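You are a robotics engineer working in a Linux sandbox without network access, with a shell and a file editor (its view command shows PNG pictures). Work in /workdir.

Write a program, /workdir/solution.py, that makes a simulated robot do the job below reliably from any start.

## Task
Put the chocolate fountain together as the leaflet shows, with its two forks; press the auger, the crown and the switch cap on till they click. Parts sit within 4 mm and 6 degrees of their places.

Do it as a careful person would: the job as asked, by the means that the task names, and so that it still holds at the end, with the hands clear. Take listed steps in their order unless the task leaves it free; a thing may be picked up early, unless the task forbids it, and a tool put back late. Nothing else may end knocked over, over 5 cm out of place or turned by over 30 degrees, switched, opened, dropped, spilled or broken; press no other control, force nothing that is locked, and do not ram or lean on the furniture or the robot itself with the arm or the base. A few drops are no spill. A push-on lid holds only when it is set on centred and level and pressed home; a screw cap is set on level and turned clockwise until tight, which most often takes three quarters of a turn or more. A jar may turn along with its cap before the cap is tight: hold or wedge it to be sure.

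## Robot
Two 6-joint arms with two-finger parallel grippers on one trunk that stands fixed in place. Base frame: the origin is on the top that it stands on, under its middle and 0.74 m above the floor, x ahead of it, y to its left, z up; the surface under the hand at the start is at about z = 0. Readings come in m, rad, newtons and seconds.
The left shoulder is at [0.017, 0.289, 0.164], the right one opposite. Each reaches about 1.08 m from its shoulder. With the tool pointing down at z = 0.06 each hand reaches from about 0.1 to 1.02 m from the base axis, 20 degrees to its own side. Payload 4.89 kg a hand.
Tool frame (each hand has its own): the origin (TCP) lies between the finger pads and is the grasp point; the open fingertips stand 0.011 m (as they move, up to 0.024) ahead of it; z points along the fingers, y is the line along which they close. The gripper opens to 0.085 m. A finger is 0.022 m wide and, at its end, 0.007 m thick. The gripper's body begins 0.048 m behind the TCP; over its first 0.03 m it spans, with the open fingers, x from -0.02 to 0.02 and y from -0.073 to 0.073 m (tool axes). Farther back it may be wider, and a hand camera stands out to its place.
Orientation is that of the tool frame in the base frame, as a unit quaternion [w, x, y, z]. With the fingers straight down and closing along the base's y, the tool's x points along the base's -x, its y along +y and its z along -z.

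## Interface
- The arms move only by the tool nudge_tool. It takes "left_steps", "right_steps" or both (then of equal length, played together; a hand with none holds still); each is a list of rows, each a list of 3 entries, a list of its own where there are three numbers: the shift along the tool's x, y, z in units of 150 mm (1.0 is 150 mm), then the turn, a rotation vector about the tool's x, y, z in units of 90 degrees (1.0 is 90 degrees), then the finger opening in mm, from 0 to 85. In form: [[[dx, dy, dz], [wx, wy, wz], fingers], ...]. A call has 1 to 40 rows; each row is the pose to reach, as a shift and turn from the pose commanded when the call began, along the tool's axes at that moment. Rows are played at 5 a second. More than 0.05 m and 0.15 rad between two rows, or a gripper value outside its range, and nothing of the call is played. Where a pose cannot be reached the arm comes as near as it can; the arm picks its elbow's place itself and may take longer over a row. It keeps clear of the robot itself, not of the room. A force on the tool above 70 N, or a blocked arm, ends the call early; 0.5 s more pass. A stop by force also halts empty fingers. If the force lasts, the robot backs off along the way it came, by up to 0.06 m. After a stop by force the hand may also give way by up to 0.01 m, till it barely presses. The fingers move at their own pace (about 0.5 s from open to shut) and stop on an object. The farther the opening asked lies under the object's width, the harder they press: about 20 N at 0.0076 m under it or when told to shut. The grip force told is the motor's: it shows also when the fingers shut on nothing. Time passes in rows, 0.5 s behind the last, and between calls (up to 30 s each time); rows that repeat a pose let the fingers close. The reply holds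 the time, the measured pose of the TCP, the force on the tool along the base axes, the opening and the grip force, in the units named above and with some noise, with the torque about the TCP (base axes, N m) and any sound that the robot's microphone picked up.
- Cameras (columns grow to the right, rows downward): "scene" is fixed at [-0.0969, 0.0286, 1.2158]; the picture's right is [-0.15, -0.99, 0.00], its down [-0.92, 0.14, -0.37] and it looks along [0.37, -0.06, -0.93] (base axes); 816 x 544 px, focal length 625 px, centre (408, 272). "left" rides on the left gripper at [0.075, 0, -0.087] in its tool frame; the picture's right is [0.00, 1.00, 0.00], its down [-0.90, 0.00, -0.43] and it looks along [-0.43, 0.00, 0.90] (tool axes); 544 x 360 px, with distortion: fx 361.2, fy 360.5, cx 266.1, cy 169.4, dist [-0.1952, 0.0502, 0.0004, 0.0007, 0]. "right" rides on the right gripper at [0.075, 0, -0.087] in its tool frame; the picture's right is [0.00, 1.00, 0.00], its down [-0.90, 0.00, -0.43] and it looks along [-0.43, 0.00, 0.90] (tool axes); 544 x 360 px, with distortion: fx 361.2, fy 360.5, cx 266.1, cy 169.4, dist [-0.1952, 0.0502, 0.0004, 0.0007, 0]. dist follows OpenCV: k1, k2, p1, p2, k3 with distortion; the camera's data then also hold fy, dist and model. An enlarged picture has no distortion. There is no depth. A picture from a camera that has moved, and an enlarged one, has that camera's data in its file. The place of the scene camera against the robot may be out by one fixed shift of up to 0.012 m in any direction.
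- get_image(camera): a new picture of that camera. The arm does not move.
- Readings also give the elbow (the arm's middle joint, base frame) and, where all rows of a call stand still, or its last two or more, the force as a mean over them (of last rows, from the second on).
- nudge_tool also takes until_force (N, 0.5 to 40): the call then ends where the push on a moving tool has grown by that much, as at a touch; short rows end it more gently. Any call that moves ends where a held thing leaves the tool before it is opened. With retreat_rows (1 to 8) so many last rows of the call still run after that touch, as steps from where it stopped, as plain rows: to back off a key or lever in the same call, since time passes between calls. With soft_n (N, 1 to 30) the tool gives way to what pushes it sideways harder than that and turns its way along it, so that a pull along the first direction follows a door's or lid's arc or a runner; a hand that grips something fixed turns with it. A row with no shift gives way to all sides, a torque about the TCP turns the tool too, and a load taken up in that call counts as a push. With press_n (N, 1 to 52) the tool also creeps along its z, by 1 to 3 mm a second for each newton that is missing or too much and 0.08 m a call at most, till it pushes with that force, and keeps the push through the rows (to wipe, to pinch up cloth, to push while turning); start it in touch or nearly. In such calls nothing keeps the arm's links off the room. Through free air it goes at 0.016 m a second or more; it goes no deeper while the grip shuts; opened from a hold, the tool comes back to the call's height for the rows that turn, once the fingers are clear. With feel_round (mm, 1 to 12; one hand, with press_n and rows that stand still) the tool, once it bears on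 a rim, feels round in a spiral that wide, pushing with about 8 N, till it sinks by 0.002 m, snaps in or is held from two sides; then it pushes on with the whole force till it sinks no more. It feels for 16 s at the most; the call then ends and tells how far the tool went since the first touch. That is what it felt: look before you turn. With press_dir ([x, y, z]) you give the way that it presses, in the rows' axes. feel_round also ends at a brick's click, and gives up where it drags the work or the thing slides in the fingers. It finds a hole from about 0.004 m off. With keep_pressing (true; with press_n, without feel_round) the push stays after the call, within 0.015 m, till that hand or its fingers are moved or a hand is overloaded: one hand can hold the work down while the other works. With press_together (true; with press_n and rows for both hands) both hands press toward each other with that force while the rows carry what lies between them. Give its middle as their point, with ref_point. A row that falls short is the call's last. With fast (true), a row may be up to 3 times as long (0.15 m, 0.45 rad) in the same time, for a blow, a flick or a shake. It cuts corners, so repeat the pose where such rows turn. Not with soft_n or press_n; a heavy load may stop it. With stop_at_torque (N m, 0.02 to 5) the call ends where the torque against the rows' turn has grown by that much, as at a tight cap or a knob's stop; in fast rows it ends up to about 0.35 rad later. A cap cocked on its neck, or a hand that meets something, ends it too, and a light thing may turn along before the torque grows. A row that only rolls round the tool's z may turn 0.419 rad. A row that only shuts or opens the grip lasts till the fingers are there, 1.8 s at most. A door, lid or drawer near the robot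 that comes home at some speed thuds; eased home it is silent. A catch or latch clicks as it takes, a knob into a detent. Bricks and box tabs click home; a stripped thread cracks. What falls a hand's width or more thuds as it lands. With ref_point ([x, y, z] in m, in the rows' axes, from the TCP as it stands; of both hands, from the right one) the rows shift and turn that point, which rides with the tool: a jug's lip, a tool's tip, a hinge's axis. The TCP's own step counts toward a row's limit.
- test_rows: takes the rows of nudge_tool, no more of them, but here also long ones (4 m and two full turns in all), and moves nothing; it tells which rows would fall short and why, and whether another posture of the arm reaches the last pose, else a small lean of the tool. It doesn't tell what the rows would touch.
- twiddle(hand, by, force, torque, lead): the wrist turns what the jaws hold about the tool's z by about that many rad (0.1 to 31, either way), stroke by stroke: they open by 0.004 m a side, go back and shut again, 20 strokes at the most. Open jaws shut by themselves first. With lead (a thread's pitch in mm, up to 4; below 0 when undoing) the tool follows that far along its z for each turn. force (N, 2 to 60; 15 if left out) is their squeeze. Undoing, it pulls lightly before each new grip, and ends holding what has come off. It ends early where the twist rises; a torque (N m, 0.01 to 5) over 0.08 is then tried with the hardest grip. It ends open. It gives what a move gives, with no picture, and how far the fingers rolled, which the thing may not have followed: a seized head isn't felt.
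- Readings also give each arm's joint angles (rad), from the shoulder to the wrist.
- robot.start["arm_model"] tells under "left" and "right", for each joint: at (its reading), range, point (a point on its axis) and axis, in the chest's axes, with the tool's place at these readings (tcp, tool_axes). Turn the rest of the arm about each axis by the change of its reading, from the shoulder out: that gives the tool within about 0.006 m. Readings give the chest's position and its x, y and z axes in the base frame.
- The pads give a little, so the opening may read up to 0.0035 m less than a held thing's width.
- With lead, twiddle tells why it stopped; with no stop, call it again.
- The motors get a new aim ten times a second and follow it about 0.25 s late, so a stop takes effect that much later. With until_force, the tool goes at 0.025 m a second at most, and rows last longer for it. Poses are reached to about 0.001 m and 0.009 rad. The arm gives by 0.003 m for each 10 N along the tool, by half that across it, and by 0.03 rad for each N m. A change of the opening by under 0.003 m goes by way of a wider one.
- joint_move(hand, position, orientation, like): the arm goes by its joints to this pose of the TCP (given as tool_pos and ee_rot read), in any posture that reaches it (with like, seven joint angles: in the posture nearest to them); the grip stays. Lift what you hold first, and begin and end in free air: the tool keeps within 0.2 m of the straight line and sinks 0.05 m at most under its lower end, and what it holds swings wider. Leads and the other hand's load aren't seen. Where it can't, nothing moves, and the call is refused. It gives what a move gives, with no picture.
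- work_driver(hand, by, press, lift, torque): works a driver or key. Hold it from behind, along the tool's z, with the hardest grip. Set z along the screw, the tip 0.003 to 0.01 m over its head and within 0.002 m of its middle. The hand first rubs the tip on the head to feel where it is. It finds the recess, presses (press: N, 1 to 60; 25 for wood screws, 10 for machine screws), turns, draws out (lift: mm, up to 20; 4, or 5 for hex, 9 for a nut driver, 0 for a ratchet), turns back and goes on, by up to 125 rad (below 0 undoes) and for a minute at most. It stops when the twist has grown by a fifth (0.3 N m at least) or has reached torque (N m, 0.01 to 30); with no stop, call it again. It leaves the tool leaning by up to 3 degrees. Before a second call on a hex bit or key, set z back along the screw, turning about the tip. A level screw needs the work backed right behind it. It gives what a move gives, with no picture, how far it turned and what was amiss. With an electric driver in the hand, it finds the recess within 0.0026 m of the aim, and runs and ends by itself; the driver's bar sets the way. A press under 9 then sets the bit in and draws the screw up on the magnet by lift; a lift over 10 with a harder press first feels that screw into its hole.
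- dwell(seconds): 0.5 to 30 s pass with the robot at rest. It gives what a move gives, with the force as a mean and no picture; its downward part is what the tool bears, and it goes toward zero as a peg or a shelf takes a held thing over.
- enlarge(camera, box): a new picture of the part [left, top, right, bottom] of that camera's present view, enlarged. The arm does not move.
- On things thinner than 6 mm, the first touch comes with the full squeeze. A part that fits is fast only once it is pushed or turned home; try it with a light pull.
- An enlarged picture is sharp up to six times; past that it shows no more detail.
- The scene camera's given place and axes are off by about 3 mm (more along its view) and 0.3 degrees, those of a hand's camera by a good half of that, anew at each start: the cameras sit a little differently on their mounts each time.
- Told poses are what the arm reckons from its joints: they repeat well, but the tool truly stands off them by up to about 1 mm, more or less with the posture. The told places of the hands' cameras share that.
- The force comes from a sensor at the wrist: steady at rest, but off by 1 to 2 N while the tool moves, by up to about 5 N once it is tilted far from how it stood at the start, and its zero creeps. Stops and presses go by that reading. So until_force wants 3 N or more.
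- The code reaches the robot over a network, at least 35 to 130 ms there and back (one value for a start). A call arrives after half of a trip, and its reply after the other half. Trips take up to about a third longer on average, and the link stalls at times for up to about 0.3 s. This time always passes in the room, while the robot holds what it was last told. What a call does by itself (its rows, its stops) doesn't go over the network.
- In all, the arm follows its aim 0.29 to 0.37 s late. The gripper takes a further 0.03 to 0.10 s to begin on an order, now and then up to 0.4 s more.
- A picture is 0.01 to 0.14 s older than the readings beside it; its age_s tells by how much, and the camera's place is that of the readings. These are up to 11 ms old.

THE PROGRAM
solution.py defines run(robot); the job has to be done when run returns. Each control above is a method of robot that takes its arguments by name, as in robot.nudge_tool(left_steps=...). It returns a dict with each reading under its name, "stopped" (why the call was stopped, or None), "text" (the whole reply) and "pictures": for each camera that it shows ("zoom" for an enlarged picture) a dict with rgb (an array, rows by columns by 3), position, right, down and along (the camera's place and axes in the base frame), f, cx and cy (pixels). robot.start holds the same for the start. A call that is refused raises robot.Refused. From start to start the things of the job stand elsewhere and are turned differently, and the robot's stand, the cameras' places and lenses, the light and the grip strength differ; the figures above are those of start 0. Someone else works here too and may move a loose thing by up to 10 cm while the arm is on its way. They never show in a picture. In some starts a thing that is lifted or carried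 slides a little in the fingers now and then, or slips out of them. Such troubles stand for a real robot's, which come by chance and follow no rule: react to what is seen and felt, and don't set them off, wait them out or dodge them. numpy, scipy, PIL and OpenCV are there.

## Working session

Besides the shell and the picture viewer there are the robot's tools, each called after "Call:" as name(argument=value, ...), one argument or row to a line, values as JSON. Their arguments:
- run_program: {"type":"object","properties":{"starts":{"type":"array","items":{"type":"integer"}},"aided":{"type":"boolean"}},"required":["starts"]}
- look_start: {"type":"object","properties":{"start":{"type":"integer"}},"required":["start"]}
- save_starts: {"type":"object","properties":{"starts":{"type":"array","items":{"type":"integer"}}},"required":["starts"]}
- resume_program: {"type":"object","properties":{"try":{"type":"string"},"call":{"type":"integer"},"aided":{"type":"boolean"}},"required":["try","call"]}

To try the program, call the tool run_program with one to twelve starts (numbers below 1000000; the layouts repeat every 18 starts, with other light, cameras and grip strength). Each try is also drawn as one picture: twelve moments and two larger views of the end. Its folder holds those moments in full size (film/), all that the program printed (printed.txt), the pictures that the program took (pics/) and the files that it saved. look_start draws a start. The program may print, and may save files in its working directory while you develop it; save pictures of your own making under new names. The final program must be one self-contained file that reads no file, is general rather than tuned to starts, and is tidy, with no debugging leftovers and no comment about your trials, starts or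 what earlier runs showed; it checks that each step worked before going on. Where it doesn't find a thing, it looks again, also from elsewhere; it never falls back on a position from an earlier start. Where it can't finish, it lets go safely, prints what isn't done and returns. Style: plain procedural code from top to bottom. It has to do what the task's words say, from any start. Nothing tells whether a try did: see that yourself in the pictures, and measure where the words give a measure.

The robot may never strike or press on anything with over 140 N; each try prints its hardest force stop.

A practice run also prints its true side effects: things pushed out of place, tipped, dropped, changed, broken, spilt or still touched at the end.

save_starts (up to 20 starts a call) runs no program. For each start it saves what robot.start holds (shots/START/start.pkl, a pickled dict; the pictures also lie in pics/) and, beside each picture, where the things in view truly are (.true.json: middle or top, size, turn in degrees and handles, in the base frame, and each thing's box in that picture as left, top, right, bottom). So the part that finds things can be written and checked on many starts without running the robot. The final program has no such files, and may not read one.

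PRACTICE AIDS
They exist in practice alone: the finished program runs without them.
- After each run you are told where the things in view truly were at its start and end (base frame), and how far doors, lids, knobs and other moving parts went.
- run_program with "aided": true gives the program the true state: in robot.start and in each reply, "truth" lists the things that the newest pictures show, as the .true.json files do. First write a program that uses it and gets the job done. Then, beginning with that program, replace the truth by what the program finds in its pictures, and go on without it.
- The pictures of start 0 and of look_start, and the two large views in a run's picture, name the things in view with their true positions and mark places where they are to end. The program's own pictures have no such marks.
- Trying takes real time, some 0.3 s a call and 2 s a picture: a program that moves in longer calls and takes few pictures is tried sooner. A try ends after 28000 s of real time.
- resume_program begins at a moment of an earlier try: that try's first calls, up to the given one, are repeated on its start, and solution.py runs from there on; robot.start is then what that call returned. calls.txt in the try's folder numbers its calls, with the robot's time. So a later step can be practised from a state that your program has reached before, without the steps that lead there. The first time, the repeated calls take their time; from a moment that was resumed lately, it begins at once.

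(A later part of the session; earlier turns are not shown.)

Call:
run_program(
  starts=[162,163,164,165,168,169,170,171,172,173,185,197],
)

```text
start 162: the program ran to its end; ended at 743 s after 386 calls; force stops 0; side effects: none; picture: runs/032_start162/film.png
truly, at the start (base frame, m): fountain basin middle [0.246, 0.383, 0.032], turned 72.0 degrees; fountain tower middle [0.451, 0.316, 0.08], turned -111.0 degrees; large tier middle [0.138, -0.181, 0.03], turned -101.0 degrees; middle tier middle [0.419, 0.172, 0.031], turned -87.0 degrees; small tier middle [0.304, -0.35, 0.026], turned 58.0 degrees; dipping fork middle [0.329, -0.23, 0.075], turned -90.0 degrees; dipping fork middle [0.379, -0.29, 0.075], turned -90.0 degrees; auger middle [0.418, -0.205, 0.078], turned -90.0 degrees; fountain crown middle [0.15, 0.016, 0.027], turned -169.0 degrees; switch cap middle [0.307, -0.176, 0.024], turned -10.0 degrees; fountain leaflet middle [0.597, 0.048, 0.133], turned -89.0 degrees; fountain base middle [0.283, 0.04, 0.056], turned -90.0 degrees; walnut board middle [0.303, 0.04, 0.033], turned -90.0 degrees
truly, at the end (base frame, m): fountain basin middle [0.282, 0.039, 0.09], turned 131.0 degrees; fountain tower middle [0.283, 0.039, 0.142], turned -120.0 degrees; large tier middle [0.282, 0.039, 0.123], turned -104.0 degrees; middle tier middle [0.283, 0.04, 0.153], turned -87.0 degrees; small tier middle [0.283, 0.039, 0.181], turned 59.0 degrees; dipping fork middle [0.259, -0.069, 0.089], turned -90.0 degrees; dipping fork middle [0.306, -0.068, 0.089], turned -90.0 degrees; auger middle [0.283, 0.04, 0.148], turned -92.0 degrees; fountain crown middle [0.283, 0.039, 0.211], turned -79.0 degrees; switch cap middle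 [0.283, 0.146, 0.04], turned -10.0 degrees
The fountain is put together.

start 163: the program ran to its end; ended at 661 s after 377 calls; force stops 0; side effects: none; picture: runs/032_start163/film.png
truly, at the start (base frame, m): fountain basin middle [0.239, 0.285, 0.032], turned 175.0 degrees; fountain tower middle [0.458, 0.287, 0.08], turned -80.0 degrees; large tier middle [0.263, -0.255, 0.031], turned 33.0 degrees; middle tier middle [0.47, 0.174, 0.031], turned 90.0 degrees; small tier middle [0.557, -0.249, 0.016], turned 43.0 degrees; dipping fork middle [0.379, -0.23, 0.075], turned -90.0 degrees; dipping fork middle [0.429, -0.29, 0.075], turned -90.0 degrees; auger middle [0.468, -0.205, 0.078], turned -90.0 degrees; fountain crown middle [0.491, 0.015, 0.027], turned -14.0 degrees; switch cap middle [0.369, -0.129, 0.024], turned -141.0 degrees; fountain leaflet middle [0.641, 0.035, 0.133], turned -88.0 degrees; fountain base middle [0.333, 0.04, 0.056], turned -90.0 degrees; walnut board middle [0.353, 0.04, 0.033], turned -90.0 degrees
truly, at the end (base frame, m): fountain basin middle [0.333, 0.039, 0.09], turned 175.0 degrees; large tier middle [0.332, 0.04, 0.123], turned 30.0 degrees; middle tier middle [0.333, 0.039, 0.153], turned 91.0 degrees; small tier middle [0.333, 0.039, 0.181], turned 42.0 degrees; dipping fork middle [0.308, -0.068, 0.089], turned -90.0 degrees; dipping fork middle [0.359, -0.068, 0.089], turned -90.0 degrees; auger middle [0.333, 0.04, 0.148], turned -91.0 degrees; fountain crown middle [0.333, 0.039, 0.211], turned -14.0 degrees; switch cap middle [0.333, 0.146, 0.04], turned -141.0 degrees
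The fountain is put together.

start 164: the program ran to its end; ended at 619 s after 341 calls; force stops 0; side effects: none; picture: runs/032_start164/film.png
truly, at the start (base frame, m): fountain basin middle [0.262, 0.273, 0.032], turned 175.0 degrees; fountain tower middle [0.477, 0.382, 0.08], turned -124.0 degrees; large tier middle [0.231, -0.243, 0.031], turned 171.0 degrees; middle tier middle [0.473, 0.226, 0.031], turned 172.0 degrees; small tier middle [0.443, -0.12, 0.031], turned -90.0 degrees; dipping fork middle [0.379, -0.23, 0.075], turned -90.0 degrees; dipping fork middle [0.429, -0.29, 0.075], turned -90.0 degrees; auger middle [0.468, -0.205, 0.078], turned -90.0 degrees; fountain crown middle [0.179, -0.088, 0.02], turned -108.0 degrees; switch cap middle [0.51, -0.117, 0.024], turned 107.0 degrees; fountain leaflet middle [0.646, 0.028, 0.133], turned -90.0 degrees; fountain base middle [0.333, 0.04, 0.056], turned -90.0 degrees; walnut board middle [0.353, 0.04, 0.033], turned -90.0 degrees
truly, at the end (base frame, m): fountain basin middle [0.332, 0.04, 0.09], turned 175.0 degrees; fountain tower middle [0.333, 0.04, 0.142], turned -170.0 degrees; large tier middle [0.333, 0.04, 0.123], turned 87.0 degrees; middle tier middle [0.333, 0.04, 0.153], turned 171.0 degrees; small tier middle [0.333, 0.04, 0.181], turned -90.0 degrees; dipping fork middle [0.309, -0.069, 0.089], turned -90.0 degrees; dipping fork middle [0.359, -0.067, 0.089], turned -90.0 degrees; auger middle [0.333, 0.04, 0.148], turned -90.0 degrees; fountain crown middle [0.333, 0.04, 0.211], turned -111.0 degrees; switch cap middle [0.333, 0.146, 0.04], turned 136.0 degrees
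The fountain is put together.

start 165: the program ran to its end; ended at 599 s after 336 calls; force stops 0; side effects: none; picture: runs/032_start165/film.png
truly, at the start (base frame, m): fountain basin middle [0.342, 0.388, 0.032], turned -93.0 degrees; fountain tower middle [0.479, 0.378, 0.08], turned 17.0 degrees; large tier middle [0.259, -0.252, 0.031], turned 98.0 degrees; middle tier middle [0.451, 0.21, 0.031], turned -90.0 degrees; small tier middle [0.514, -0.332, 0.025], turned 174.0 degrees; dipping fork middle [0.379, -0.23, 0.075], turned -90.0 degrees; dipping fork middle [0.429, -0.29, 0.075], turned -90.0 degrees; auger middle [0.468, -0.205, 0.078], turned -90.0 degrees; fountain crown middle [0.483, -0.059, 0.027], turned 165.0 degrees; switch cap middle [0.236, 0.235, 0.024], turned 144.0 degrees; fountain leaflet middle [0.639, 0.12, 0.133], turned -93.0 degrees; fountain base middle [0.333, 0.04, 0.056], turned -90.0 degrees; walnut board middle [0.353, 0.04, 0.033], turned -90.0 degrees
truly, at the end (base frame, m): fountain basin middle [0.333, 0.041, 0.09], turned -92.0 degrees; fountain tower middle [0.334, 0.041, 0.142], turned -30.0 degrees; large tier middle [0.334, 0.04, 0.123], turned 17.0 degrees; middle tier middle [0.334, 0.041, 0.153], turned -88.0 degrees; small tier middle [0.334, 0.041, 0.181], turned -148.0 degrees; dipping fork middle [0.307, -0.068, 0.089], turned -91.0 degrees; dipping fork middle [0.358, -0.068, 0.089], turned -90.0 degrees; fountain crown middle [0.334, 0.041, 0.211], turned 165.0 degrees; switch cap middle [0.333, 0.146, 0.04], turned 143.0 degrees
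The fountain is put together.

start 168: the program ran to its end; ended at 719 s after 405 calls; force stops 0; side effects: none; picture: runs/032_start168/film.png
truly, at the start (base frame, m): fountain basin middle [0.213, 0.242, 0.032], turned -43.0 degrees; fountain tower middle [0.641, 0.209, 0.02], turned 82.0 degrees; large tier middle [0.22, -0.349, 0.031], turned -29.0 degrees; middle tier middle [0.162, -0.027, 0.025], turned 25.0 degrees; small tier middle [0.488, -0.115, 0.031], turned 178.0 degrees; dipping fork middle [0.379, -0.33, 0.075], turned -90.0 degrees; dipping fork middle [0.429, -0.39, 0.075], turned -90.0 degrees; auger middle [0.468, -0.305, 0.078], turned -90.0 degrees; fountain crown middle [0.55, -0.331, 0.012], turned 100.0 degrees; fountain base middle [0.333, -0.06, 0.056], turned -90.0 degrees; walnut board middle [0.353, -0.06, 0.033], turned -90.0 degrees; fountain leaflet middle [0.645, -0.07, 0.133], turned -90.0 degrees
truly, at the end (base frame, m): fountain basin middle [0.333, -0.06, 0.09], turned -43.0 degrees; fountain tower middle [0.334, -0.06, 0.142], turned 102.0 degrees; large tier middle [0.334, -0.059, 0.123], turned -70.0 degrees; middle tier middle [0.334, -0.059, 0.153], turned 25.0 degrees; small tier middle [0.334, -0.059, 0.181], turned 177.0 degrees; dipping fork middle [0.308, -0.167, 0.089], turned -90.0 degrees; dipping fork middle [0.358, -0.168, 0.089], turned -90.0 degrees; auger middle [0.333, -0.06, 0.148], turned -50.0 degrees; fountain crown middle [0.334, -0.06, 0.211], turned 145.0 degrees
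The fountain is put together.

start 169: the program ran to its end; ended at 597 s after 338 calls; force stops 0; side effects: none; picture: runs/032_start169/film.png
truly, at the start (base frame, m): fountain basin middle [0.232, 0.316, 0.032], turned 10.0 degrees; fountain tower middle [0.423, 0.34, 0.08], turned -109.0 degrees; large tier middle [0.262, -0.277, 0.031], turned -15.0 degrees; middle tier middle [0.451, 0.21, 0.031], turned -90.0 degrees; small tier middle [0.477, -0.044, 0.031], turned -149.0 degrees; dipping fork middle [0.379, -0.23, 0.075], turned -90.0 degrees; dipping fork middle [0.429, -0.29, 0.075], turned -90.0 degrees; auger middle [0.468, -0.205, 0.078], turned -90.0 degrees; fountain crown middle [0.21, 0.044, 0.027], turned -94.0 degrees; switch cap middle [0.212, -0.019, 0.024], turned -159.0 degrees; fountain leaflet middle [0.64, 0.04, 0.133], turned -90.0 degrees; fountain base middle [0.333, 0.04, 0.056], turned -90.0 degrees; walnut board middle [0.353, 0.04, 0.033], turned -90.0 degrees
truly, at the end (base frame, m): fountain basin middle [0.333, 0.04, 0.09], turned 10.0 degrees; fountain tower middle [0.333, 0.04, 0.142], turned -109.0 degrees; large tier middle [0.333, 0.04, 0.123], turned -115.0 degrees; middle tier middle [0.333, 0.04, 0.153], turned -90.0 degrees; small tier middle [0.333, 0.04, 0.181], turned -149.0 degrees; dipping fork middle [0.31, -0.069, 0.089], turned -90.0 degrees; dipping fork middle [0.356, -0.068, 0.089], turned -90.0 degrees; auger middle [0.333, 0.04, 0.148], turned -90.0 degrees; fountain crown middle [0.333, 0.04, 0.211], turned -93.0 degrees; switch cap middle [0.333, 0.146, 0.04], turned -159.0 degrees
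The fountain is put together.

start 170: the program ran to its end; ended at 643 s after 354 calls; force stops 0; side effects: none; picture: runs/032_start170/film.png
truly, at the start (base frame, m): fountain basin middle [0.263, 0.299, 0.032], turned 160.0 degrees; fountain tower middle [0.418, 0.262, 0.08], turned 144.0 degrees; large tier middle [0.197, -0.281, 0.031], turned -20.0 degrees; middle tier middle [0.544, 0.294, 0.025], turned -130.0 degrees; small tier middle [0.443, -0.17, 0.031], turned -90.0 degrees; dipping fork middle [0.379, -0.28, 0.075], turned -90.0 degrees; dipping fork middle [0.429, -0.34, 0.075], turned -90.0 degrees; auger middle [0.468, -0.255, 0.078], turned -90.0 degrees; fountain crown middle [0.465, 0.016, 0.027], turned -105.0 degrees; fountain leaflet middle [0.641, -0.082, 0.133], turned -89.0 degrees; fountain base middle [0.333, -0.01, 0.056], turned -90.0 degrees; walnut board middle [0.353, -0.01, 0.033], turned -90.0 degrees
truly, at the end (base frame, m): fountain basin middle [0.333, -0.011, 0.09], turned 160.0 degrees; fountain tower middle [0.334, -0.011, 0.142], turned 143.0 degrees; large tier middle [0.334, -0.011, 0.123], turned -20.0 degrees; middle tier middle [0.334, -0.011, 0.153], turned -161.0 degrees; small tier middle [0.334, -0.011, 0.181], turned -90.0 degrees; dipping fork middle [0.309, -0.118, 0.089], turned -90.0 degrees; dipping fork middle [0.356, -0.118, 0.089], turned -91.0 degrees; auger middle [0.333, -0.01, 0.148], turned -90.0 degrees; fountain crown middle [0.334, -0.011, 0.211], turned -104.0 degrees; switch cap middle [0.333, 0.096, 0.04], turned -8.0 degrees
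The fountain is put together.

start 171: the program ran to its end; ended at 612 s after 340 calls; force stops 0; side effects: none; picture: runs/032_start171/film.png
truly, at the start (base frame, m): fountain basin middle [0.212, 0.272, 0.032], turned 179.0 degrees; fountain tower middle [0.419, 0.366, 0.08], turned -18.0 degrees; large tier middle [0.331, -0.35, 0.027], turned 81.0 degrees; middle tier middle [0.482, 0.237, 0.031], turned -91.0 degrees; small tier middle [0.471, -0.056, 0.031], turned -30.0 degrees; dipping fork middle [0.379, -0.23, 0.075], turned -90.0 degrees; dipping fork middle [0.429, -0.29, 0.075], turned -90.0 degrees; auger middle [0.468, -0.205, 0.078], turned -90.0 degrees; fountain crown middle [0.168, -0.015, 0.021], turned 84.0 degrees; switch cap middle [0.354, -0.133, 0.024], turned 97.0 degrees; fountain leaflet middle [0.649, 0.059, 0.133], turned -90.0 degrees; fountain base middle [0.333, 0.04, 0.056], turned -90.0 degrees; walnut board middle [0.353, 0.04, 0.033], turned -90.0 degrees
truly, at the end (base frame, m): fountain basin middle [0.333, 0.04, 0.09], turned 179.0 degrees; fountain tower middle [0.333, 0.04, 0.142], turned -26.0 degrees; large tier middle [0.333, 0.04, 0.123], turned 82.0 degrees; middle tier middle [0.333, 0.039, 0.153], turned -90.0 degrees; small tier middle [0.333, 0.04, 0.181], turned -30.0 degrees; dipping fork middle [0.308, -0.068, 0.089], turned -90.0 degrees; dipping fork middle [0.358, -0.067, 0.089], turned -90.0 degrees; fountain crown middle [0.333, 0.04, 0.211], turned -128.0 degrees; switch cap middle [0.333, 0.146, 0.04], turned 97.0 degrees
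The fountain is put together.

start 172: the program ran to its end; ended at 682 s after 368 calls; force stops 0; side effects: none; picture: runs/032_start172/film.png
truly, at the start (base frame, m): fountain basin middle [0.331, 0.386, 0.032], turned -126.0 degrees; fountain tower middle [0.648, 0.316, 0.02], turned 92.0 degrees; middle tier middle [0.451, 0.21, 0.031], turned -90.0 degrees; small tier middle [0.503, -0.292, 0.031], turned 106.0 degrees; dipping fork middle [0.379, -0.23, 0.075], turned -90.0 degrees; dipping fork middle [0.429, -0.29, 0.075], turned -90.0 degrees; auger middle [0.468, -0.205, 0.078], turned -90.0 degrees; fountain crown middle [0.468, -0.02, 0.027], turned -90.0 degrees; switch cap middle [0.233, 0.055, 0.024], turned -62.0 degrees; fountain leaflet middle [0.64, 0.024, 0.133], turned -88.0 degrees; fountain base middle [0.333, 0.04, 0.056], turned -90.0 degrees; walnut board middle [0.353, 0.04, 0.033], turned -90.0 degrees
truly, at the end (base frame, m): fountain basin middle [0.333, 0.04, 0.09], turned -126.0 degrees; large tier middle [0.333, 0.04, 0.123], turned -115.0 degrees; middle tier middle [0.333, 0.039, 0.153], turned -90.0 degrees; small tier middle [0.334, 0.04, 0.181], turned 105.0 degrees; dipping fork middle [0.31, -0.068, 0.089], turned -90.0 degrees; dipping fork middle [0.358, -0.067, 0.089], turned -90.0 degrees; fountain crown middle [0.333, 0.04, 0.211], turned -89.0 degrees; switch cap middle [0.333, 0.146, 0.04], turned -62.0 degrees
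The fountain is put together.

start 173: the program ran to its end; ended at 719 s after 385 calls; force stops 0; side effects: none; picture: runs/032_start173/film.png
truly, at the start (base frame, m): fountain basin middle [0.226, 0.265, 0.032], turned -64.0 degrees; fountain tower middle [0.451, 0.286, 0.08], turned 28.0 degrees; large tier middle [0.168, -0.107, 0.027], turned -93.0 degrees; middle tier middle [0.446, 0.177, 0.031], turned 10.0 degrees; small tier middle [0.522, -0.427, 0.025], turned 121.0 degrees; dipping fork middle [0.379, -0.33, 0.075], turned -90.0 degrees; dipping fork middle [0.429, -0.39, 0.075], turned -90.0 degrees; auger middle [0.468, -0.305, 0.078], turned -90.0 degrees; fountain crown middle [0.482, -0.082, 0.027], turned -23.0 degrees; switch cap middle [0.507, 0.032, 0.024], turned -165.0 degrees; fountain leaflet middle [0.636, -0.074, 0.133], turned -90.0 degrees; fountain base middle [0.333, -0.06, 0.056], turned -90.0 degrees; walnut board middle [0.353, -0.06, 0.033], turned -90.0 degrees
truly, at the end (base frame, m): fountain basin middle [0.333, -0.06, 0.09], turned -64.0 degrees; fountain tower middle [0.333, -0.06, 0.142], turned 29.0 degrees; large tier middle [0.332, -0.06, 0.123], turned -93.0 degrees; middle tier middle [0.332, -0.06, 0.153], turned 10.0 degrees; small tier middle [0.333, -0.061, 0.181], turned 171.0 degrees; dipping fork middle [0.31, -0.168, 0.089], turned -90.0 degrees; dipping fork middle [0.356, -0.167, 0.089], turned -89.0 degrees; auger middle [0.333, -0.06, 0.148], turned -60.0 degrees; fountain crown middle [0.333, -0.06, 0.211], turned -24.0 degrees
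The fountain is put together.

start 185: the program ran to its end; ended at 820 s after 424 calls; force stops 0; side effects: none; picture: runs/032_start185/film.png
truly, at the start (base frame, m): fountain basin middle [0.25, 0.357, 0.032], turned -120.0 degrees; fountain tower middle [-0.002, 0.176, 0.02], turned -91.0 degrees; large tier middle [0.123, 0.051, 0.027], turned -102.0 degrees; middle tier middle [0.502, 0.327, 0.024], turned -87.0 degrees; small tier middle [0.268, -0.298, 0.031], turned -90.0 degrees; dipping fork middle [0.329, -0.23, 0.075], turned -90.0 degrees; dipping fork middle [0.379, -0.29, 0.075], turned -90.0 degrees; auger middle [0.418, -0.205, 0.078], turned -90.0 degrees; fountain crown middle [0.443, -0.009, 0.027], turned 142.0 degrees; switch cap middle [0.414, 0.144, 0.024], turned 113.0 degrees; fountain leaflet middle [0.597, 0.023, 0.133], turned -91.0 degrees; fountain base middle [0.283, 0.04, 0.056], turned -90.0 degrees; walnut board middle [0.303, 0.04, 0.033], turned -90.0 degrees
truly, at the end (base frame, m): fountain basin middle [0.282, 0.039, 0.09], turned -73.0 degrees; fountain tower middle [0.283, 0.039, 0.142], turned -100.0 degrees; large tier middle [0.282, 0.039, 0.123], turned -105.0 degrees; middle tier middle [0.283, 0.039, 0.153], turned -147.0 degrees; small tier middle [0.283, 0.04, 0.181], turned -89.0 degrees; dipping fork middle [0.259, -0.068, 0.089], turned -90.0 degrees; dipping fork middle [0.306, -0.069, 0.089], turned -90.0 degrees; auger middle [0.283, 0.04, 0.148], turned -90.0 degrees; fountain crown middle [0.283, 0.039, 0.211], turned 142.0 degrees; switch cap middle [0.283, 0.146, 0.04], turned 112.0 degrees
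The fountain is put together.

start 197: the program ran to its end; ended at 619 s after 337 calls; force stops 0; side effects: none; picture: runs/032_start197/film.png
truly, at the start (base frame, m): fountain basin middle [0.243, 0.276, 0.032], turned 18.0 degrees; fountain tower middle [0.537, 0.264, 0.065], turned 75.0 degrees; middle tier middle [0.451, 0.153, 0.031], turned 110.0 degrees; small tier middle [0.443, -0.22, 0.031], turned -90.0 degrees; dipping fork middle [0.379, -0.33, 0.075], turned -90.0 degrees; dipping fork middle [0.43, -0.39, 0.075], turned -90.0 degrees; auger middle [0.468, -0.305, 0.078], turned -90.0 degrees; fountain crown middle [0.369, -0.403, 0.027], turned -78.0 degrees; switch cap middle [0.176, -0.029, 0.009], turned 105.0 degrees; fountain leaflet middle [0.638, -0.135, 0.133], turned -93.0 degrees; fountain base middle [0.333, -0.06, 0.056], turned -90.0 degrees; walnut board middle [0.353, -0.06, 0.033], turned -90.0 degrees
truly, at the end (base frame, m): fountain basin middle [0.334, -0.06, 0.09], turned 18.0 degrees; fountain tower middle [0.333, -0.06, 0.142], turned 74.0 degrees; large tier middle [0.333, -0.06, 0.123], turned -119.0 degrees; middle tier middle [0.334, -0.06, 0.153], turned 111.0 degrees; small tier middle [0.334, -0.06, 0.181], turned -87.0 degrees; dipping fork middle [0.311, -0.168, 0.089], turned -90.0 degrees; dipping fork middle [0.359, -0.168, 0.089], turned -97.0 degrees; auger middle [0.333, -0.06, 0.148], turned -60.0 degrees; fountain crown middle [0.333, -0.06, 0.211], turned -79.0 degrees; switch cap middle [0.333, 0.046, 0.04], turned -115.0 degrees
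The fountain is put together.
```

```bash
cd /workdir && rm -rf dev/src_032 && cp -r src dev/src_032; python3 dev/sum.py 032 | grep -v "until_force': 6" | grep -v -E "examine .* True|set_down  True|cpu " | cut -c1-170
```

```text
--- 032_start162
 176  340    > {} [452.4 317.3 264.6] F [-0.1  0.4  0.6] o22.7 stopped in row 7 (right hand): the held thing left the tool; the commanded pose is now the measured one
 176  343   travel  FAILED right stopped in row 7 (right hand): the held thing left the tool; the commanded pose is now the measured one 
 176  343  carry #29 FAILED 
 177  344  empty_hand  EMPTY right 
 188  362  find_base_again #30 [282.3  39.4  15. ] t0.0 base q0.46 d[0.  0.5 0. ] (4s)
 203  389  look_round #31 tower ['0.42 [451.5 316.   80.1] t0.0', '0.18 [451.9 314.6  78.7] t180.0', '0.14 [461.8 309.7  65.6] t0.0', '0.12 [462.  311.   64.7] t180.0'] 
--- 032_start163
 190  336  take #34 large tier False open 60.8/48.2 F0 large tier q0.88 d[0.  0.1 0.8] | large tier q0.17 d[-0.5 -0.3 -0.7] | large tier q0.86 d[-0.1 -0.1  0. ] 
 200  352  examine #35 left large tier False mid [ 264.3 -255.6   31. ] t0.0: r0.01 q0.04 t4, r0.04 q0.07 t135, r0.05 q0.07 t138, r0.04 q0.10 t38, r0.03 q0.06 t24 
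 211  366  look_round #36 large tier ['0.77 [ 316.4 -191.4   30.5] t0.0', '0.73 [ 315.9 -191.7   32.7] t2.1', '0.32 [ 316.9 -191.4   39.7] t174.7', '0.26 [ 320.3 -188.8  
--- 032_start164
 277  506  seat_seen #58 seat [332.4  39.8 199.5] t0.0 off [0. 0. 0.] tower q0.00 d[0. 0. 0.] | tower q0.00 d[0. 0. 0.] 
--- 032_start165
--- 032_start168
 154  267    test_rows left hand would fall short: row 18, 19, 20, 21, 22 (row 18: the arm would meet the robot's body; short by 0.017 m and 0.052 rad; no clear posture r
 155  267    test_rows left hand would fall short: row 19, 20, 21, 22, 23, 24 (row 19: the arm would meet the robot's body; short by 0.012 m and 0.035 rad; no clear postu
 156  267    test_rows left hand would fall short: row 28, 29, 30, 31, 32 (row 28: the arm would meet the robot's body; short by 0.013 m and 0.052 rad; no clear posture r
 156  267   travel  FAILED left None 
 162  278  next_plan #26 tower: tower left 0.2 tilt -100 goal [350.4 219.7  41. ] t95.0 (5s)
 177  315   bear_down  4N left 8.1 at [-0.1  0.1] F [-0.4 -0.6  0.2] stop ['heard: snap'] 
 204  364  seat_seen #35 seat [334.1 -59.4  77. ] t0.0 off [0. 0. 0.] basin q0.00 d[0. 0. 0.] | basin q0.00 d[0. 0. 0.] 
 210  386  insert  True off [-0.7  0.2 -0.8]  pokes 1
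 307  561  take #60 crown False open 62.5/50.0 F0 crown q0.26 d[ 0.  -0.4  0. ] | crown q0.22 d[ 0.  -0.2 -0.1] | crown q0.02 d[ 0.1 -0.2  0. ] 
 313  570  examine #61 right crown False mid [ 550.7 -329.5   11.5] t0.0: r0.01 q0.03 t4 
 322  583  look_round #62 crown ['0.71 [ 553.8 -391.8   11.6] t0.0', '0.35 [ 557.7 -392.7   22.4] t153.6', '0.35 [ 549.7 -392.2   25.2] t147.6', '0.34 [ 557.2 -393.3   22
 364  650   check_grip #72 True grip [ -0.5  -0.9 118.3] ty1.3 tx0.7 green fork q0.63 d[ 0.6 -1.  -0. ] | green fork q0.77 d[-0.2 -0.4  0. ] 
--- 032_start169
--- 032_start170
--- 032_start171
 268  479  next_plan #54 crown: crown left -1.1 tilt -80 goal None 
 330  593  check_grip #71 True grip [ -3.3   0.6 119.7] ty2.4 tx0.0 yellow fork q0.75 d[ 1.  -0.1 -0. ] | yellow fork q0.74 d[ 0.3  0.1 -0. ] | yellow fork q0.71 d[ 0.3  
--- 032_start172
 156  283  next_plan #26 tower: tower left -0.1 tilt -100 goal [223.6 300.4  41. ] t95.0 (6s)
 169  313   bear_down  4N left 7.9 at [0.2 0.2] F [ 0.7 -0.1  0. ] stop ['heard: snap'] 
 201  386  insert  True off [ 0.2 -0.7  0.4]  pokes 1
--- 032_start173
 163  302    > {} [441.2 173.4 310.6] F [-0.3  0.   0.1] o22.4 heard: thud / stopped in row 11 (right hand): the held thing left the tool; the commanded pose is now the m
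 163  305   travel  FAILED right stopped in row 11 (right hand): the held thing left the tool; the commanded pose is now the measured one 
 163  305  carry #29 FAILED 
 165  308  empty_hand  EMPTY right 
 178  328  find_base_again #30 [332.6 -59.7  15. ] t0.0 base q0.56 d[0.2 0.1 0. ] (4s)
 191  354  look_round #31 tower ['0.54 [452.1 276.6  79.5] t0.0', '0.23 [450.8 276.9  79.5] t180.0', '0.20 [445.8 279.4  79. ] t180.0', '0.09 [430.1 289.5  79.8] t0.0'] 
 208  383  check_grip #36 True grip [  0.2  -0.5 103.5] ty0.1 tx-0.1 tower q0.60 d[ 0.  -0.3 -1.8] | tower q0.79 d[ 0.5 -0.1  0.3] | tower q0.79 d[0.7 0.1 0.4] best tower
 375  700  check_grip #78 True grip [ -1.2   0.1 120.6] ty0.7 tx-0.2 yellow fork q0.55 d[-0.1  0.6  1.3] | yellow fork q0.82 d[-0.4  0.1 -0. ] | yellow fork q0.75 d[-0.6 
--- 032_start185
 158  266  next_plan #26 tower: tower right -1.4 tilt 90 goal [ 604.6 -321.9   26. ] t95.0 (33s)
 160  301   travel  FAILED right None (3s)
 160  301   travel  FAILED right None (3s)
 160  301  take #27 tower False open 66.7/39.5 F0 tower q0.22 d[0.  0.  1.3] | tower q0.23 d[0.2 0.  0.5] | tower q0.25 d[0.1 0.5 1.1] (7s)
 165  318    TIGHT GOAL right free -4.3 arm 42.6 [ 13. 213. 167.] 
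 165  318   travel  FAILED right None 
 168  325    TIGHT GOAL left free -34.2 arm 50.0 [290. 461. 633.] 
 172  335    TIGHT GOAL right free -18.5 arm 50.0 [-27. 208. 167.] 
 172  335   travel  FAILED right None 
 174  338    TIGHT GOAL right free -19.3 arm 50.0 [ -7. 216. 167.] 
 174  338   travel  FAILED right None 
 174  338    TIGHT GOAL right free -32.7 arm 50.0 [ -8. 191. 172.] 
 174  338   travel  FAILED right None 
 174  338    TIGHT GOAL right free -39.5 arm 50.0 [-19. 202. 169.] 
 174  338   travel  FAILED right None 
 174  338    TIGHT GOAL right free -55.7 arm 37.7 [-21. 243. 155.] 
 174  338   travel  FAILED right None 
 180  351  next_plan #29 tower: tower left -1.6 tilt 120 goal [ 266.  -226.7   41. ] t95.0 (34s)
 197  412   bear_down  4N left 8.6 at [ 0.1 -0.5] F [ 0.3 -0.4  1.4] stop ['heard: snap'] 
 231  452  survey #33  
 260  523  insert  True off [ 0.3 -0.3  0.6]  pokes 1
--- 032_start197
 114  212   check_grip #13 True grip [-12.7   1.1  28.4] ty30.5 tx-0.5 basin q0.59 d[-0.8  0.7 -0.1] | basin q0.76 d[-0.2  0.3 -0. ] 
 168  305  check_grip #29 True grip [ -0.5   1.  109.5] ty0.4 tx0.1 tower q0.26 d[-0.8 -0.1  0.5] | tower q0.76 d[ 0.  -0.1 -0.3] | tower q0.76 d[-0.   0.1 -0.1] best tow
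```

```bash
cd /workdir && for r in $(ls -d runs/0[12][0-9]_start* runs/03*_start* | awk -F'start' '$2%18==5'); do [ -f $r/log.txt ] && [ ${r:5:3} -ge 16 ] && { echo "--- $r"; sed -n '/===== auger/,/===== tower/p' $r/log.txt | grep -E "next_plan|take #|set_down|=====.tower|FAILED|INJ|survey" | cut -c1-110 | uniq -c -f3 | cut -c5-; }; done
```

```text
--- runs/017_start95
  1  182  310  next_plan #31 tower: tower right -0.8 tilt 100 goal [ 605.7 -319.3   26. ] t95.0 (37s)
  2  184  345   travel  FAILED right None 
  1  184  345  take #32 tower False open 66.3/34.5 F0 tower q0.25 d[-0.1  0.5 -0.8] | tower q0.22 d[-0.  -0.2 -0.6
  5  193  372   travel  FAILED right None 
  1  207  405  next_plan #34 tower: tower right -0.9 tilt 100 goal [ 586.7 -273.5   26. ] t95.0 (39s)
  2  209  440   travel  FAILED right None 
  1  209  440  take #35 tower False open 85.1/39.5 F0 tower q0.15 d[-0.1  0.6 -1. ] | tower q0.13 d[-0.7  0.1 -0.6
  1  239  476  survey #36  
  6  248  501   travel  FAILED right None 
  1  268  551  next_plan #38 tower: tower right -0.9 tilt -90 goal [258. 276.  41.] t95.0 (45s)
  1  270  586   travel  FAILED right None (3s)
  1  270  586   travel  FAILED right None 
  1  270  586  take #39 tower False open 85.1/39.5 F0 tower q0.29 d[-0.4 -1.   1.6] | tower q0.27 d[-0.4 -1.   1.2
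  1  279  612   travel  FAILED right None (4s)
  5  279  612   travel  FAILED right None 
  1  294  657  next_plan #41 tower: tower right -0.9 tilt -100 goal [ 540.9 -254.5   26. ] t95.0 (45s)
  2  296  693   travel  FAILED right None 
  1  296  693  take #42 tower False open 85.1/34.5 F0 tower q0.26 d[-0.  -0.7  0.5] | tower q0.15 d[-0.3  0.3 -1.2
  6  305  718   travel  FAILED right None 
  1  320  759  next_plan #44 tower: tower right -1.4 tilt 110 goal [ 605.7 -319.3   26. ] t95.0 (37s)
  2  322  795   travel  FAILED right None 
  1  322  795  take #45 tower False open 85.1/29.5 F0 tower q0.27 d[-0.4 -0.7  1.1] | tower q0.17 d[-0.3  0.6 -0.6
  1  352  830  survey #46  
  1  361  854   travel  FAILED right None (3s)
  5  361  854   travel  FAILED right None 
  1  381  906  next_plan #48 tower: tower right -1.4 tilt -120 goal [ 540.9 -384.    26. ] t95.0 (46s)
  1  391  959  take #50 tower True open 39.1/39.5 F36 tower q0.60 d[ 0.8 -0.4  0. ] | tower q0.44 d[-0.8  0.3 -0.1
  1  403  985  set_down  True [ 540.9 -384.    26. ] t95.0 
  1  415 1004  next_plan #53 tower: tower right 0.0 tilt -60 goal None 
  1  423 1023  take #55 tower True open 27.2/39.5 F0 tower q0.66 d[-0.1 -0.1  0. ] | tower q0.63 d[-0.3 -0.3 -0.3]
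  1  423 1023  carry #56 FAILED 
  1  461 1088  next_plan #60 tower: tower right -0.2 tilt -70 goal None 
  1  469 1103  take #62 tower True open 40.1/39.5 F37 tower q0.67 d[ 0.  -0.4  0. ] | tower q0.67 d[-0.4 -0.1 -0.1
  1  471 1107   travel  FAILED right stopped in row 16 (right hand): the held thing left the tool; the commanded p
  1  471 1107  carry #63 FAILED 
  1  516 1160  survey #65  
  1  577 1252  survey #70  
  1  625 1320  survey #74  
  1  677 1402  survey #78  
  1  695 1439 put_on  ===== tower False (462s)
--- runs/019_start113
  6  179  301   travel  FAILED right None 
  1  210  338  next_plan #29 tower: tower right -1.5 tilt 90 goal [ 605.9 -321.8   26. ] t95.0 (34s)
  2  212  373   travel  FAILED right None 
  1  212  373  take #30 tower False open 85.1/39.5 F0 tower q0.19 d[-0.2 -0.6 -0.7] | tower q0.14 d[-0.2  0.1  1. 
  6  220  387   travel  FAILED right None 
  1  247  418  next_plan #32 tower: tower left -1.7 tilt 120 goal [ 267.8 -225.6   41. ] t95.0 (32s)
  1  255  459  take #34 tower True open 40.0/39.5 F25 tower q0.61 d[ 0.1 -0.1  0. ] | tower q0.55 d[ 0.6  0.8 -0.4
  1  269  491  set_down  True [ 267.8 -225.6   41. ] t95.0 
  1  299  522  survey #36  
  1  311  548  next_plan #38 tower: tower right 0.3 tilt 60 goal None 
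  1  319  562  take #40 tower True open 39.2/39.5 F26 tower q0.58 d[-0.4  0.1  0. ] | tower q0.70 d[-0.3  0.5 -0.6
  1  337  601 put_on  ===== tower True (106s)
--- runs/020_start131
  1  158  293  next_plan #26 tower: tower right -1.4 tilt 90 goal [ 604.6 -321.8   26. ] t95.0 (37s)
  1  160  328   travel  FAILED right None 
  1  160  328   travel  FAILED right None (3s)
  1  160  328  take #27 tower False open 66.8/39.5 F0 tower q0.19 d[-0.2 -1.2  0.2] | tower q0.15 d[-0.7 -0.6 -0.2
  6  168  346   travel  FAILED right None 
  1  195  384  next_plan #29 tower: tower left -1.6 tilt 120 goal [ 266.2 -226.1   41. ] t95.0 (34s)
  1  203  431  take #31 tower True open 40.0/39.5 F39 tower q0.70 d[-0.  -0.3  0. ] | tower q0.71 d[0.4 0.1 0.2] |
  1  217  464  set_down  True [ 266.2 -226.1   41. ] t95.0 
  1  247  498  survey #33  
  1  259  527  next_plan #35 tower: tower right 0.3 tilt 60 goal None 
  1  267  543  take #37 tower True open 39.1/39.5 F39 tower q0.59 d[-0.4  0.4  0. ] | tower q0.74 d[-0.6 -0.7 -0.5
  1  279  578 put_on  ===== tower True (116s)
--- runs/026_start149
  1  158  285  next_plan #26 tower: tower right -1.4 tilt 90 goal [ 605.4 -321.1   26. ] t95.0 (41s)
  2  160  320   travel  FAILED right None (4s)
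  1  160  320  take #27 tower False open 67.1/39.5 F0 tower q0.19 d[ 0.4 -0.5  0.9] | tower q0.18 d[ 0.2 -1.1  1.9
  1  168  338   travel  FAILED right None 
  1  175  355   travel  FAILED right None (3s)
  4  180  362   travel  FAILED right None 
  1  195  371  next_plan #29 tower: tower left -1.6 tilt 120 goal [ 266.8 -226.2   41. ] t95.0 (41s)
  1  203  412  take #31 tower True open 40.0/39.5 F35 tower q0.54 d[0.2 0.1 0. ] | tower q0.58 d[ 1.  -0.4 -0.3] |
  1  216  440  set_down  True [ 266.8 -226.2   41. ] t95.0 
  1  246  471  survey #33  
  1  258  505  next_plan #35 tower: tower right 0.5 tilt 60 goal None (3s)
  1  266  521  take #37 tower True open 40.0/39.5 F35 tower q0.56 d[0.4 0.3 0. ] | tower q0.75 d[-0.3  1.  -0.5] |
  1  277  554 put_on  ===== tower True (135s)
--- runs/027_start167
  1  160  303   travel  FAILED right None (4s)
  2  160  303   travel  FAILED right None (3s)
  1  172  342  next_plan #26 tower: tower right -0.9 tilt 100 goal [ 606.  -322.2   26. ] t95.0 (48s)
  2  172  342   travel  FAILED right None 
  1  172  342  take #27 tower False open 85.1/34.5 F0 tower q0.61 d[ 0.1  0.2 -0.1] | tower q0.21 d[ 0.   0.8 -1.2
  1  186  404   travel  FAILED right None (4s)
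  1  186  404   travel  FAILED right None (3s)
  1  186  404   travel  FAILED right None 
  2  186  404   travel  FAILED right None (3s)
  1  196  442  next_plan #29 tower: tower left -1.4 tilt -90 goal [236.5 317.8  41. ] t95.0 (47s)
  1  204  484  take #31 tower True open 34.7/34.5 F27 tower q0.64 d[-0.2  0.4  0. ] | tower q0.61 d[ 0.5 -0.1  0.2
  1  216  513  set_down  True [236.5 317.8  41. ] t95.0 
  1  246  544  survey #33  
  1  258  571  next_plan #35 tower: tower left 0.8 tilt -30 goal None (4s)
  1  266  592  take #37 tower True open 39.2/39.5 F27 tower q0.63 d[0.  0.2 0. ] | tower q0.61 d[ 0.2  0.2 -0.9] |
  1  278  627 put_on  ===== tower True (171s)
--- runs/032_start185
  1  158  266  next_plan #26 tower: tower right -1.4 tilt 90 goal [ 604.6 -321.9   26. ] t95.0 (33s)
  2  160  301   travel  FAILED right None (3s)
  1  160  301  take #27 tower False open 66.7/39.5 F0 tower q0.22 d[0.  0.  1.3] | tower q0.23 d[0.2 0.  0.5] | to
  6  165  318   travel  FAILED right None 
  1  180  351  next_plan #29 tower: tower left -1.6 tilt 120 goal [ 266.  -226.7   41. ] t95.0 (34s)
  1  188  393  take #31 tower True open 40.0/39.5 F28 tower q0.56 d[-0.   0.1  0. ] | tower q0.61 d[ 0.3 -0.6  0.3
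  1  201  420  set_down  True [ 266.  -226.7   41. ] t95.0 
  1  231  452  survey #33  
  1  243  479  next_plan #35 tower: tower right 0.5 tilt 60 goal None 
  1  251  494  take #37 tower True open 39.7/39.5 F28 tower q0.48 d[0.  0.2 0. ] | tower q0.70 d[-0.5  0.2 -0.4] |
  1  263  528 put_on  ===== tower True (107s)
```

```bash
cd /workdir && cat src/*.py > solution.py && python3 -m py_compile solution.py && rm -rf __pycache__; wc -l solution.py; sed -n 1,40p solution.py; grep -n -i -E "trial|debug|todo|print\(|open\(|layout|earlier|practice|truth|import " solution.py; grep -n "#" solution.py | grep -v -e "# -----" | cut -c1-150 | head -90
```

```text
2152 solution.py
"""Puts the chocolate fountain together in the leaflet's order.

The hand cameras find every part by fitting its known outline to the edges in
the pictures.  A collision model of the arms and of what was found picks the
hand, the grasp and the way.  Each part is looked at again before it is taken,
while it is held and after it is let go.
"""
from functools import lru_cache
from itertools import islice, product

import cv2
import numpy as np
from scipy.spatial.transform import Rotation

MM = 0.001
UP = np.array([0.0, 0.0, 1.0])
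EYE = np.eye(3)
RANDOM = np.random.default_rng(1)


# ---------------------------------------------------------------------------
# Shapes
# ---------------------------------------------------------------------------

def profile(*corners):
    """Cross-section of a round thing: corners as (radius mm, height mm, how well that rim shows).

    The last is negative for a rounded rim, which shows only where it is the thing's contour."""
    return np.array(corners, float) * [MM, MM, 1.0]


def tier_profile(skirt, collar, bore):
    shoulder = collar + 0.6 * (skirt - collar)
    return profile((skirt - 3, 0, 0.3), (skirt, 0.3, 1), (skirt - 0.16 * (skirt - collar), 6.8, 0), (shoulder, 12.6, 0),
                   (collar + 0.3 * (skirt - collar), 16.3, 0), (collar, 18.3, 0.4), (collar, 32, 0.6),
                   (bore, 32, 1), (bore, 13, 1), (collar + 2, 13, 0), (shoulder - 1, 10, 0))


def box(low, high):
    """A convex body is a list of planes (normal, offset)."""
8:from functools import lru_cache
9:from itertools import islice, product
11:import cv2
12:import numpy as np
13:from scipy.spatial.transform import Rotation
2146:        print("Stopped early:", error)
2152:    print("Not put on: " + ", ".join(missing) if missing else "The fountain is put together.")
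22:# Shapes
80:# The round pieces of each thing, with their offsets in its frame.
169:# The robot's body and its clearances
176:JOINT_HIGH = np.array([1.5, 1.85, 2.78, 4.65, 2.8, 2.95])     # the first keeps the arm in front of the mast
182:ARM_FOOT = {}   # hand: where its first two joint axes meet
183:NOW = {}        # the latest readings
184:WORLD = {}      # name: pose of everything that stands somewhere
185:MOUNTED = []    # the parts that are on the fountain
186:HELD = {}       # hand: (name, pose in the tool's frame)
187:ASKED = {}      # hand: the finger opening last asked for
188:BIAS = {hand: np.zeros(3) for hand in SIDE}     # what each arm's told places are off by, near the fountain
391:# Moving
395:OVER_ALL = 0.155    # an empty hand keeps above the tallest loose part, which may not be where it was seen
396:LEVERS = np.array([0.6, 0.6, 0.45, 0.25, 0.25, 0.12])       # how far the hand goes for each joint's turn
397:HEARD = []          # the sounds that moves have made
612:# Pictures
615:MOUNT = {hand: np.zeros(6) for hand in SIDE}    # each camera's shift and turn off its told place
617:WOOD = {}                                       # hand: the table's colour in its camera
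618:BLANK = -1.0                                    # marks pixels that show a thing already known
749:# Outlines, and fitting them to pictures
757:# Things with straight edges: lines of corners along these, and points on their face.
1025:# Finding things
1028:# The parts in the order of search, with the rating from which an upright one is believed.
1031:LEADS = {}      # name: rated poses where it may be
1274:# Looking
1277:LENS = {}       # hand: its camera's focal lengths, centre and distortion
1280:# Where the left camera stands, what it looks at and its heading; the right one mirrors that.
1511:# Choosing grasps
1514:# The bands that the pads may hold, as (radius, from height, to height) in mm.
1520:SPARE = 0.012       # how much wider than a part the fingers open
1523:SHUNNED = []        # tool poses at which a grasp has failed
1524:NO_WAY = {hand: [] for hand in SIDE}    # places to which each hand has found no way
1526:# Grasps are kept that clear the ground by this much where the part stands, lies and is upside down.
1659:# Choosing the next move
1662:# The leaflet's steps: what each part goes onto, where on the base, its foot's height over the board once it is
1663:# seated, and the height of what it has to pass over.
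1676:EASY = -1.2         # a plan of this merit is taken without looking for a better one
1677:DETOUR = 0.7        # what it costs in merit to put a part down on the way, and more each time
1678:SHIFTED = []        # the parts that were put down on the way
1754:# Taking, carrying and letting go
1757:SQUEEZE = 0.012     # how far under a part's width the fingers are asked to shut
1758:TOUCH = 4           # newtons
1886:        # The fingers first give only a little, and fence a lying part in till it has stopped rolling.
1929:# Putting the parts on
1932:CAUGHT = 0.0045     # a part that bears higher than this over its seat has caught on a rim
```

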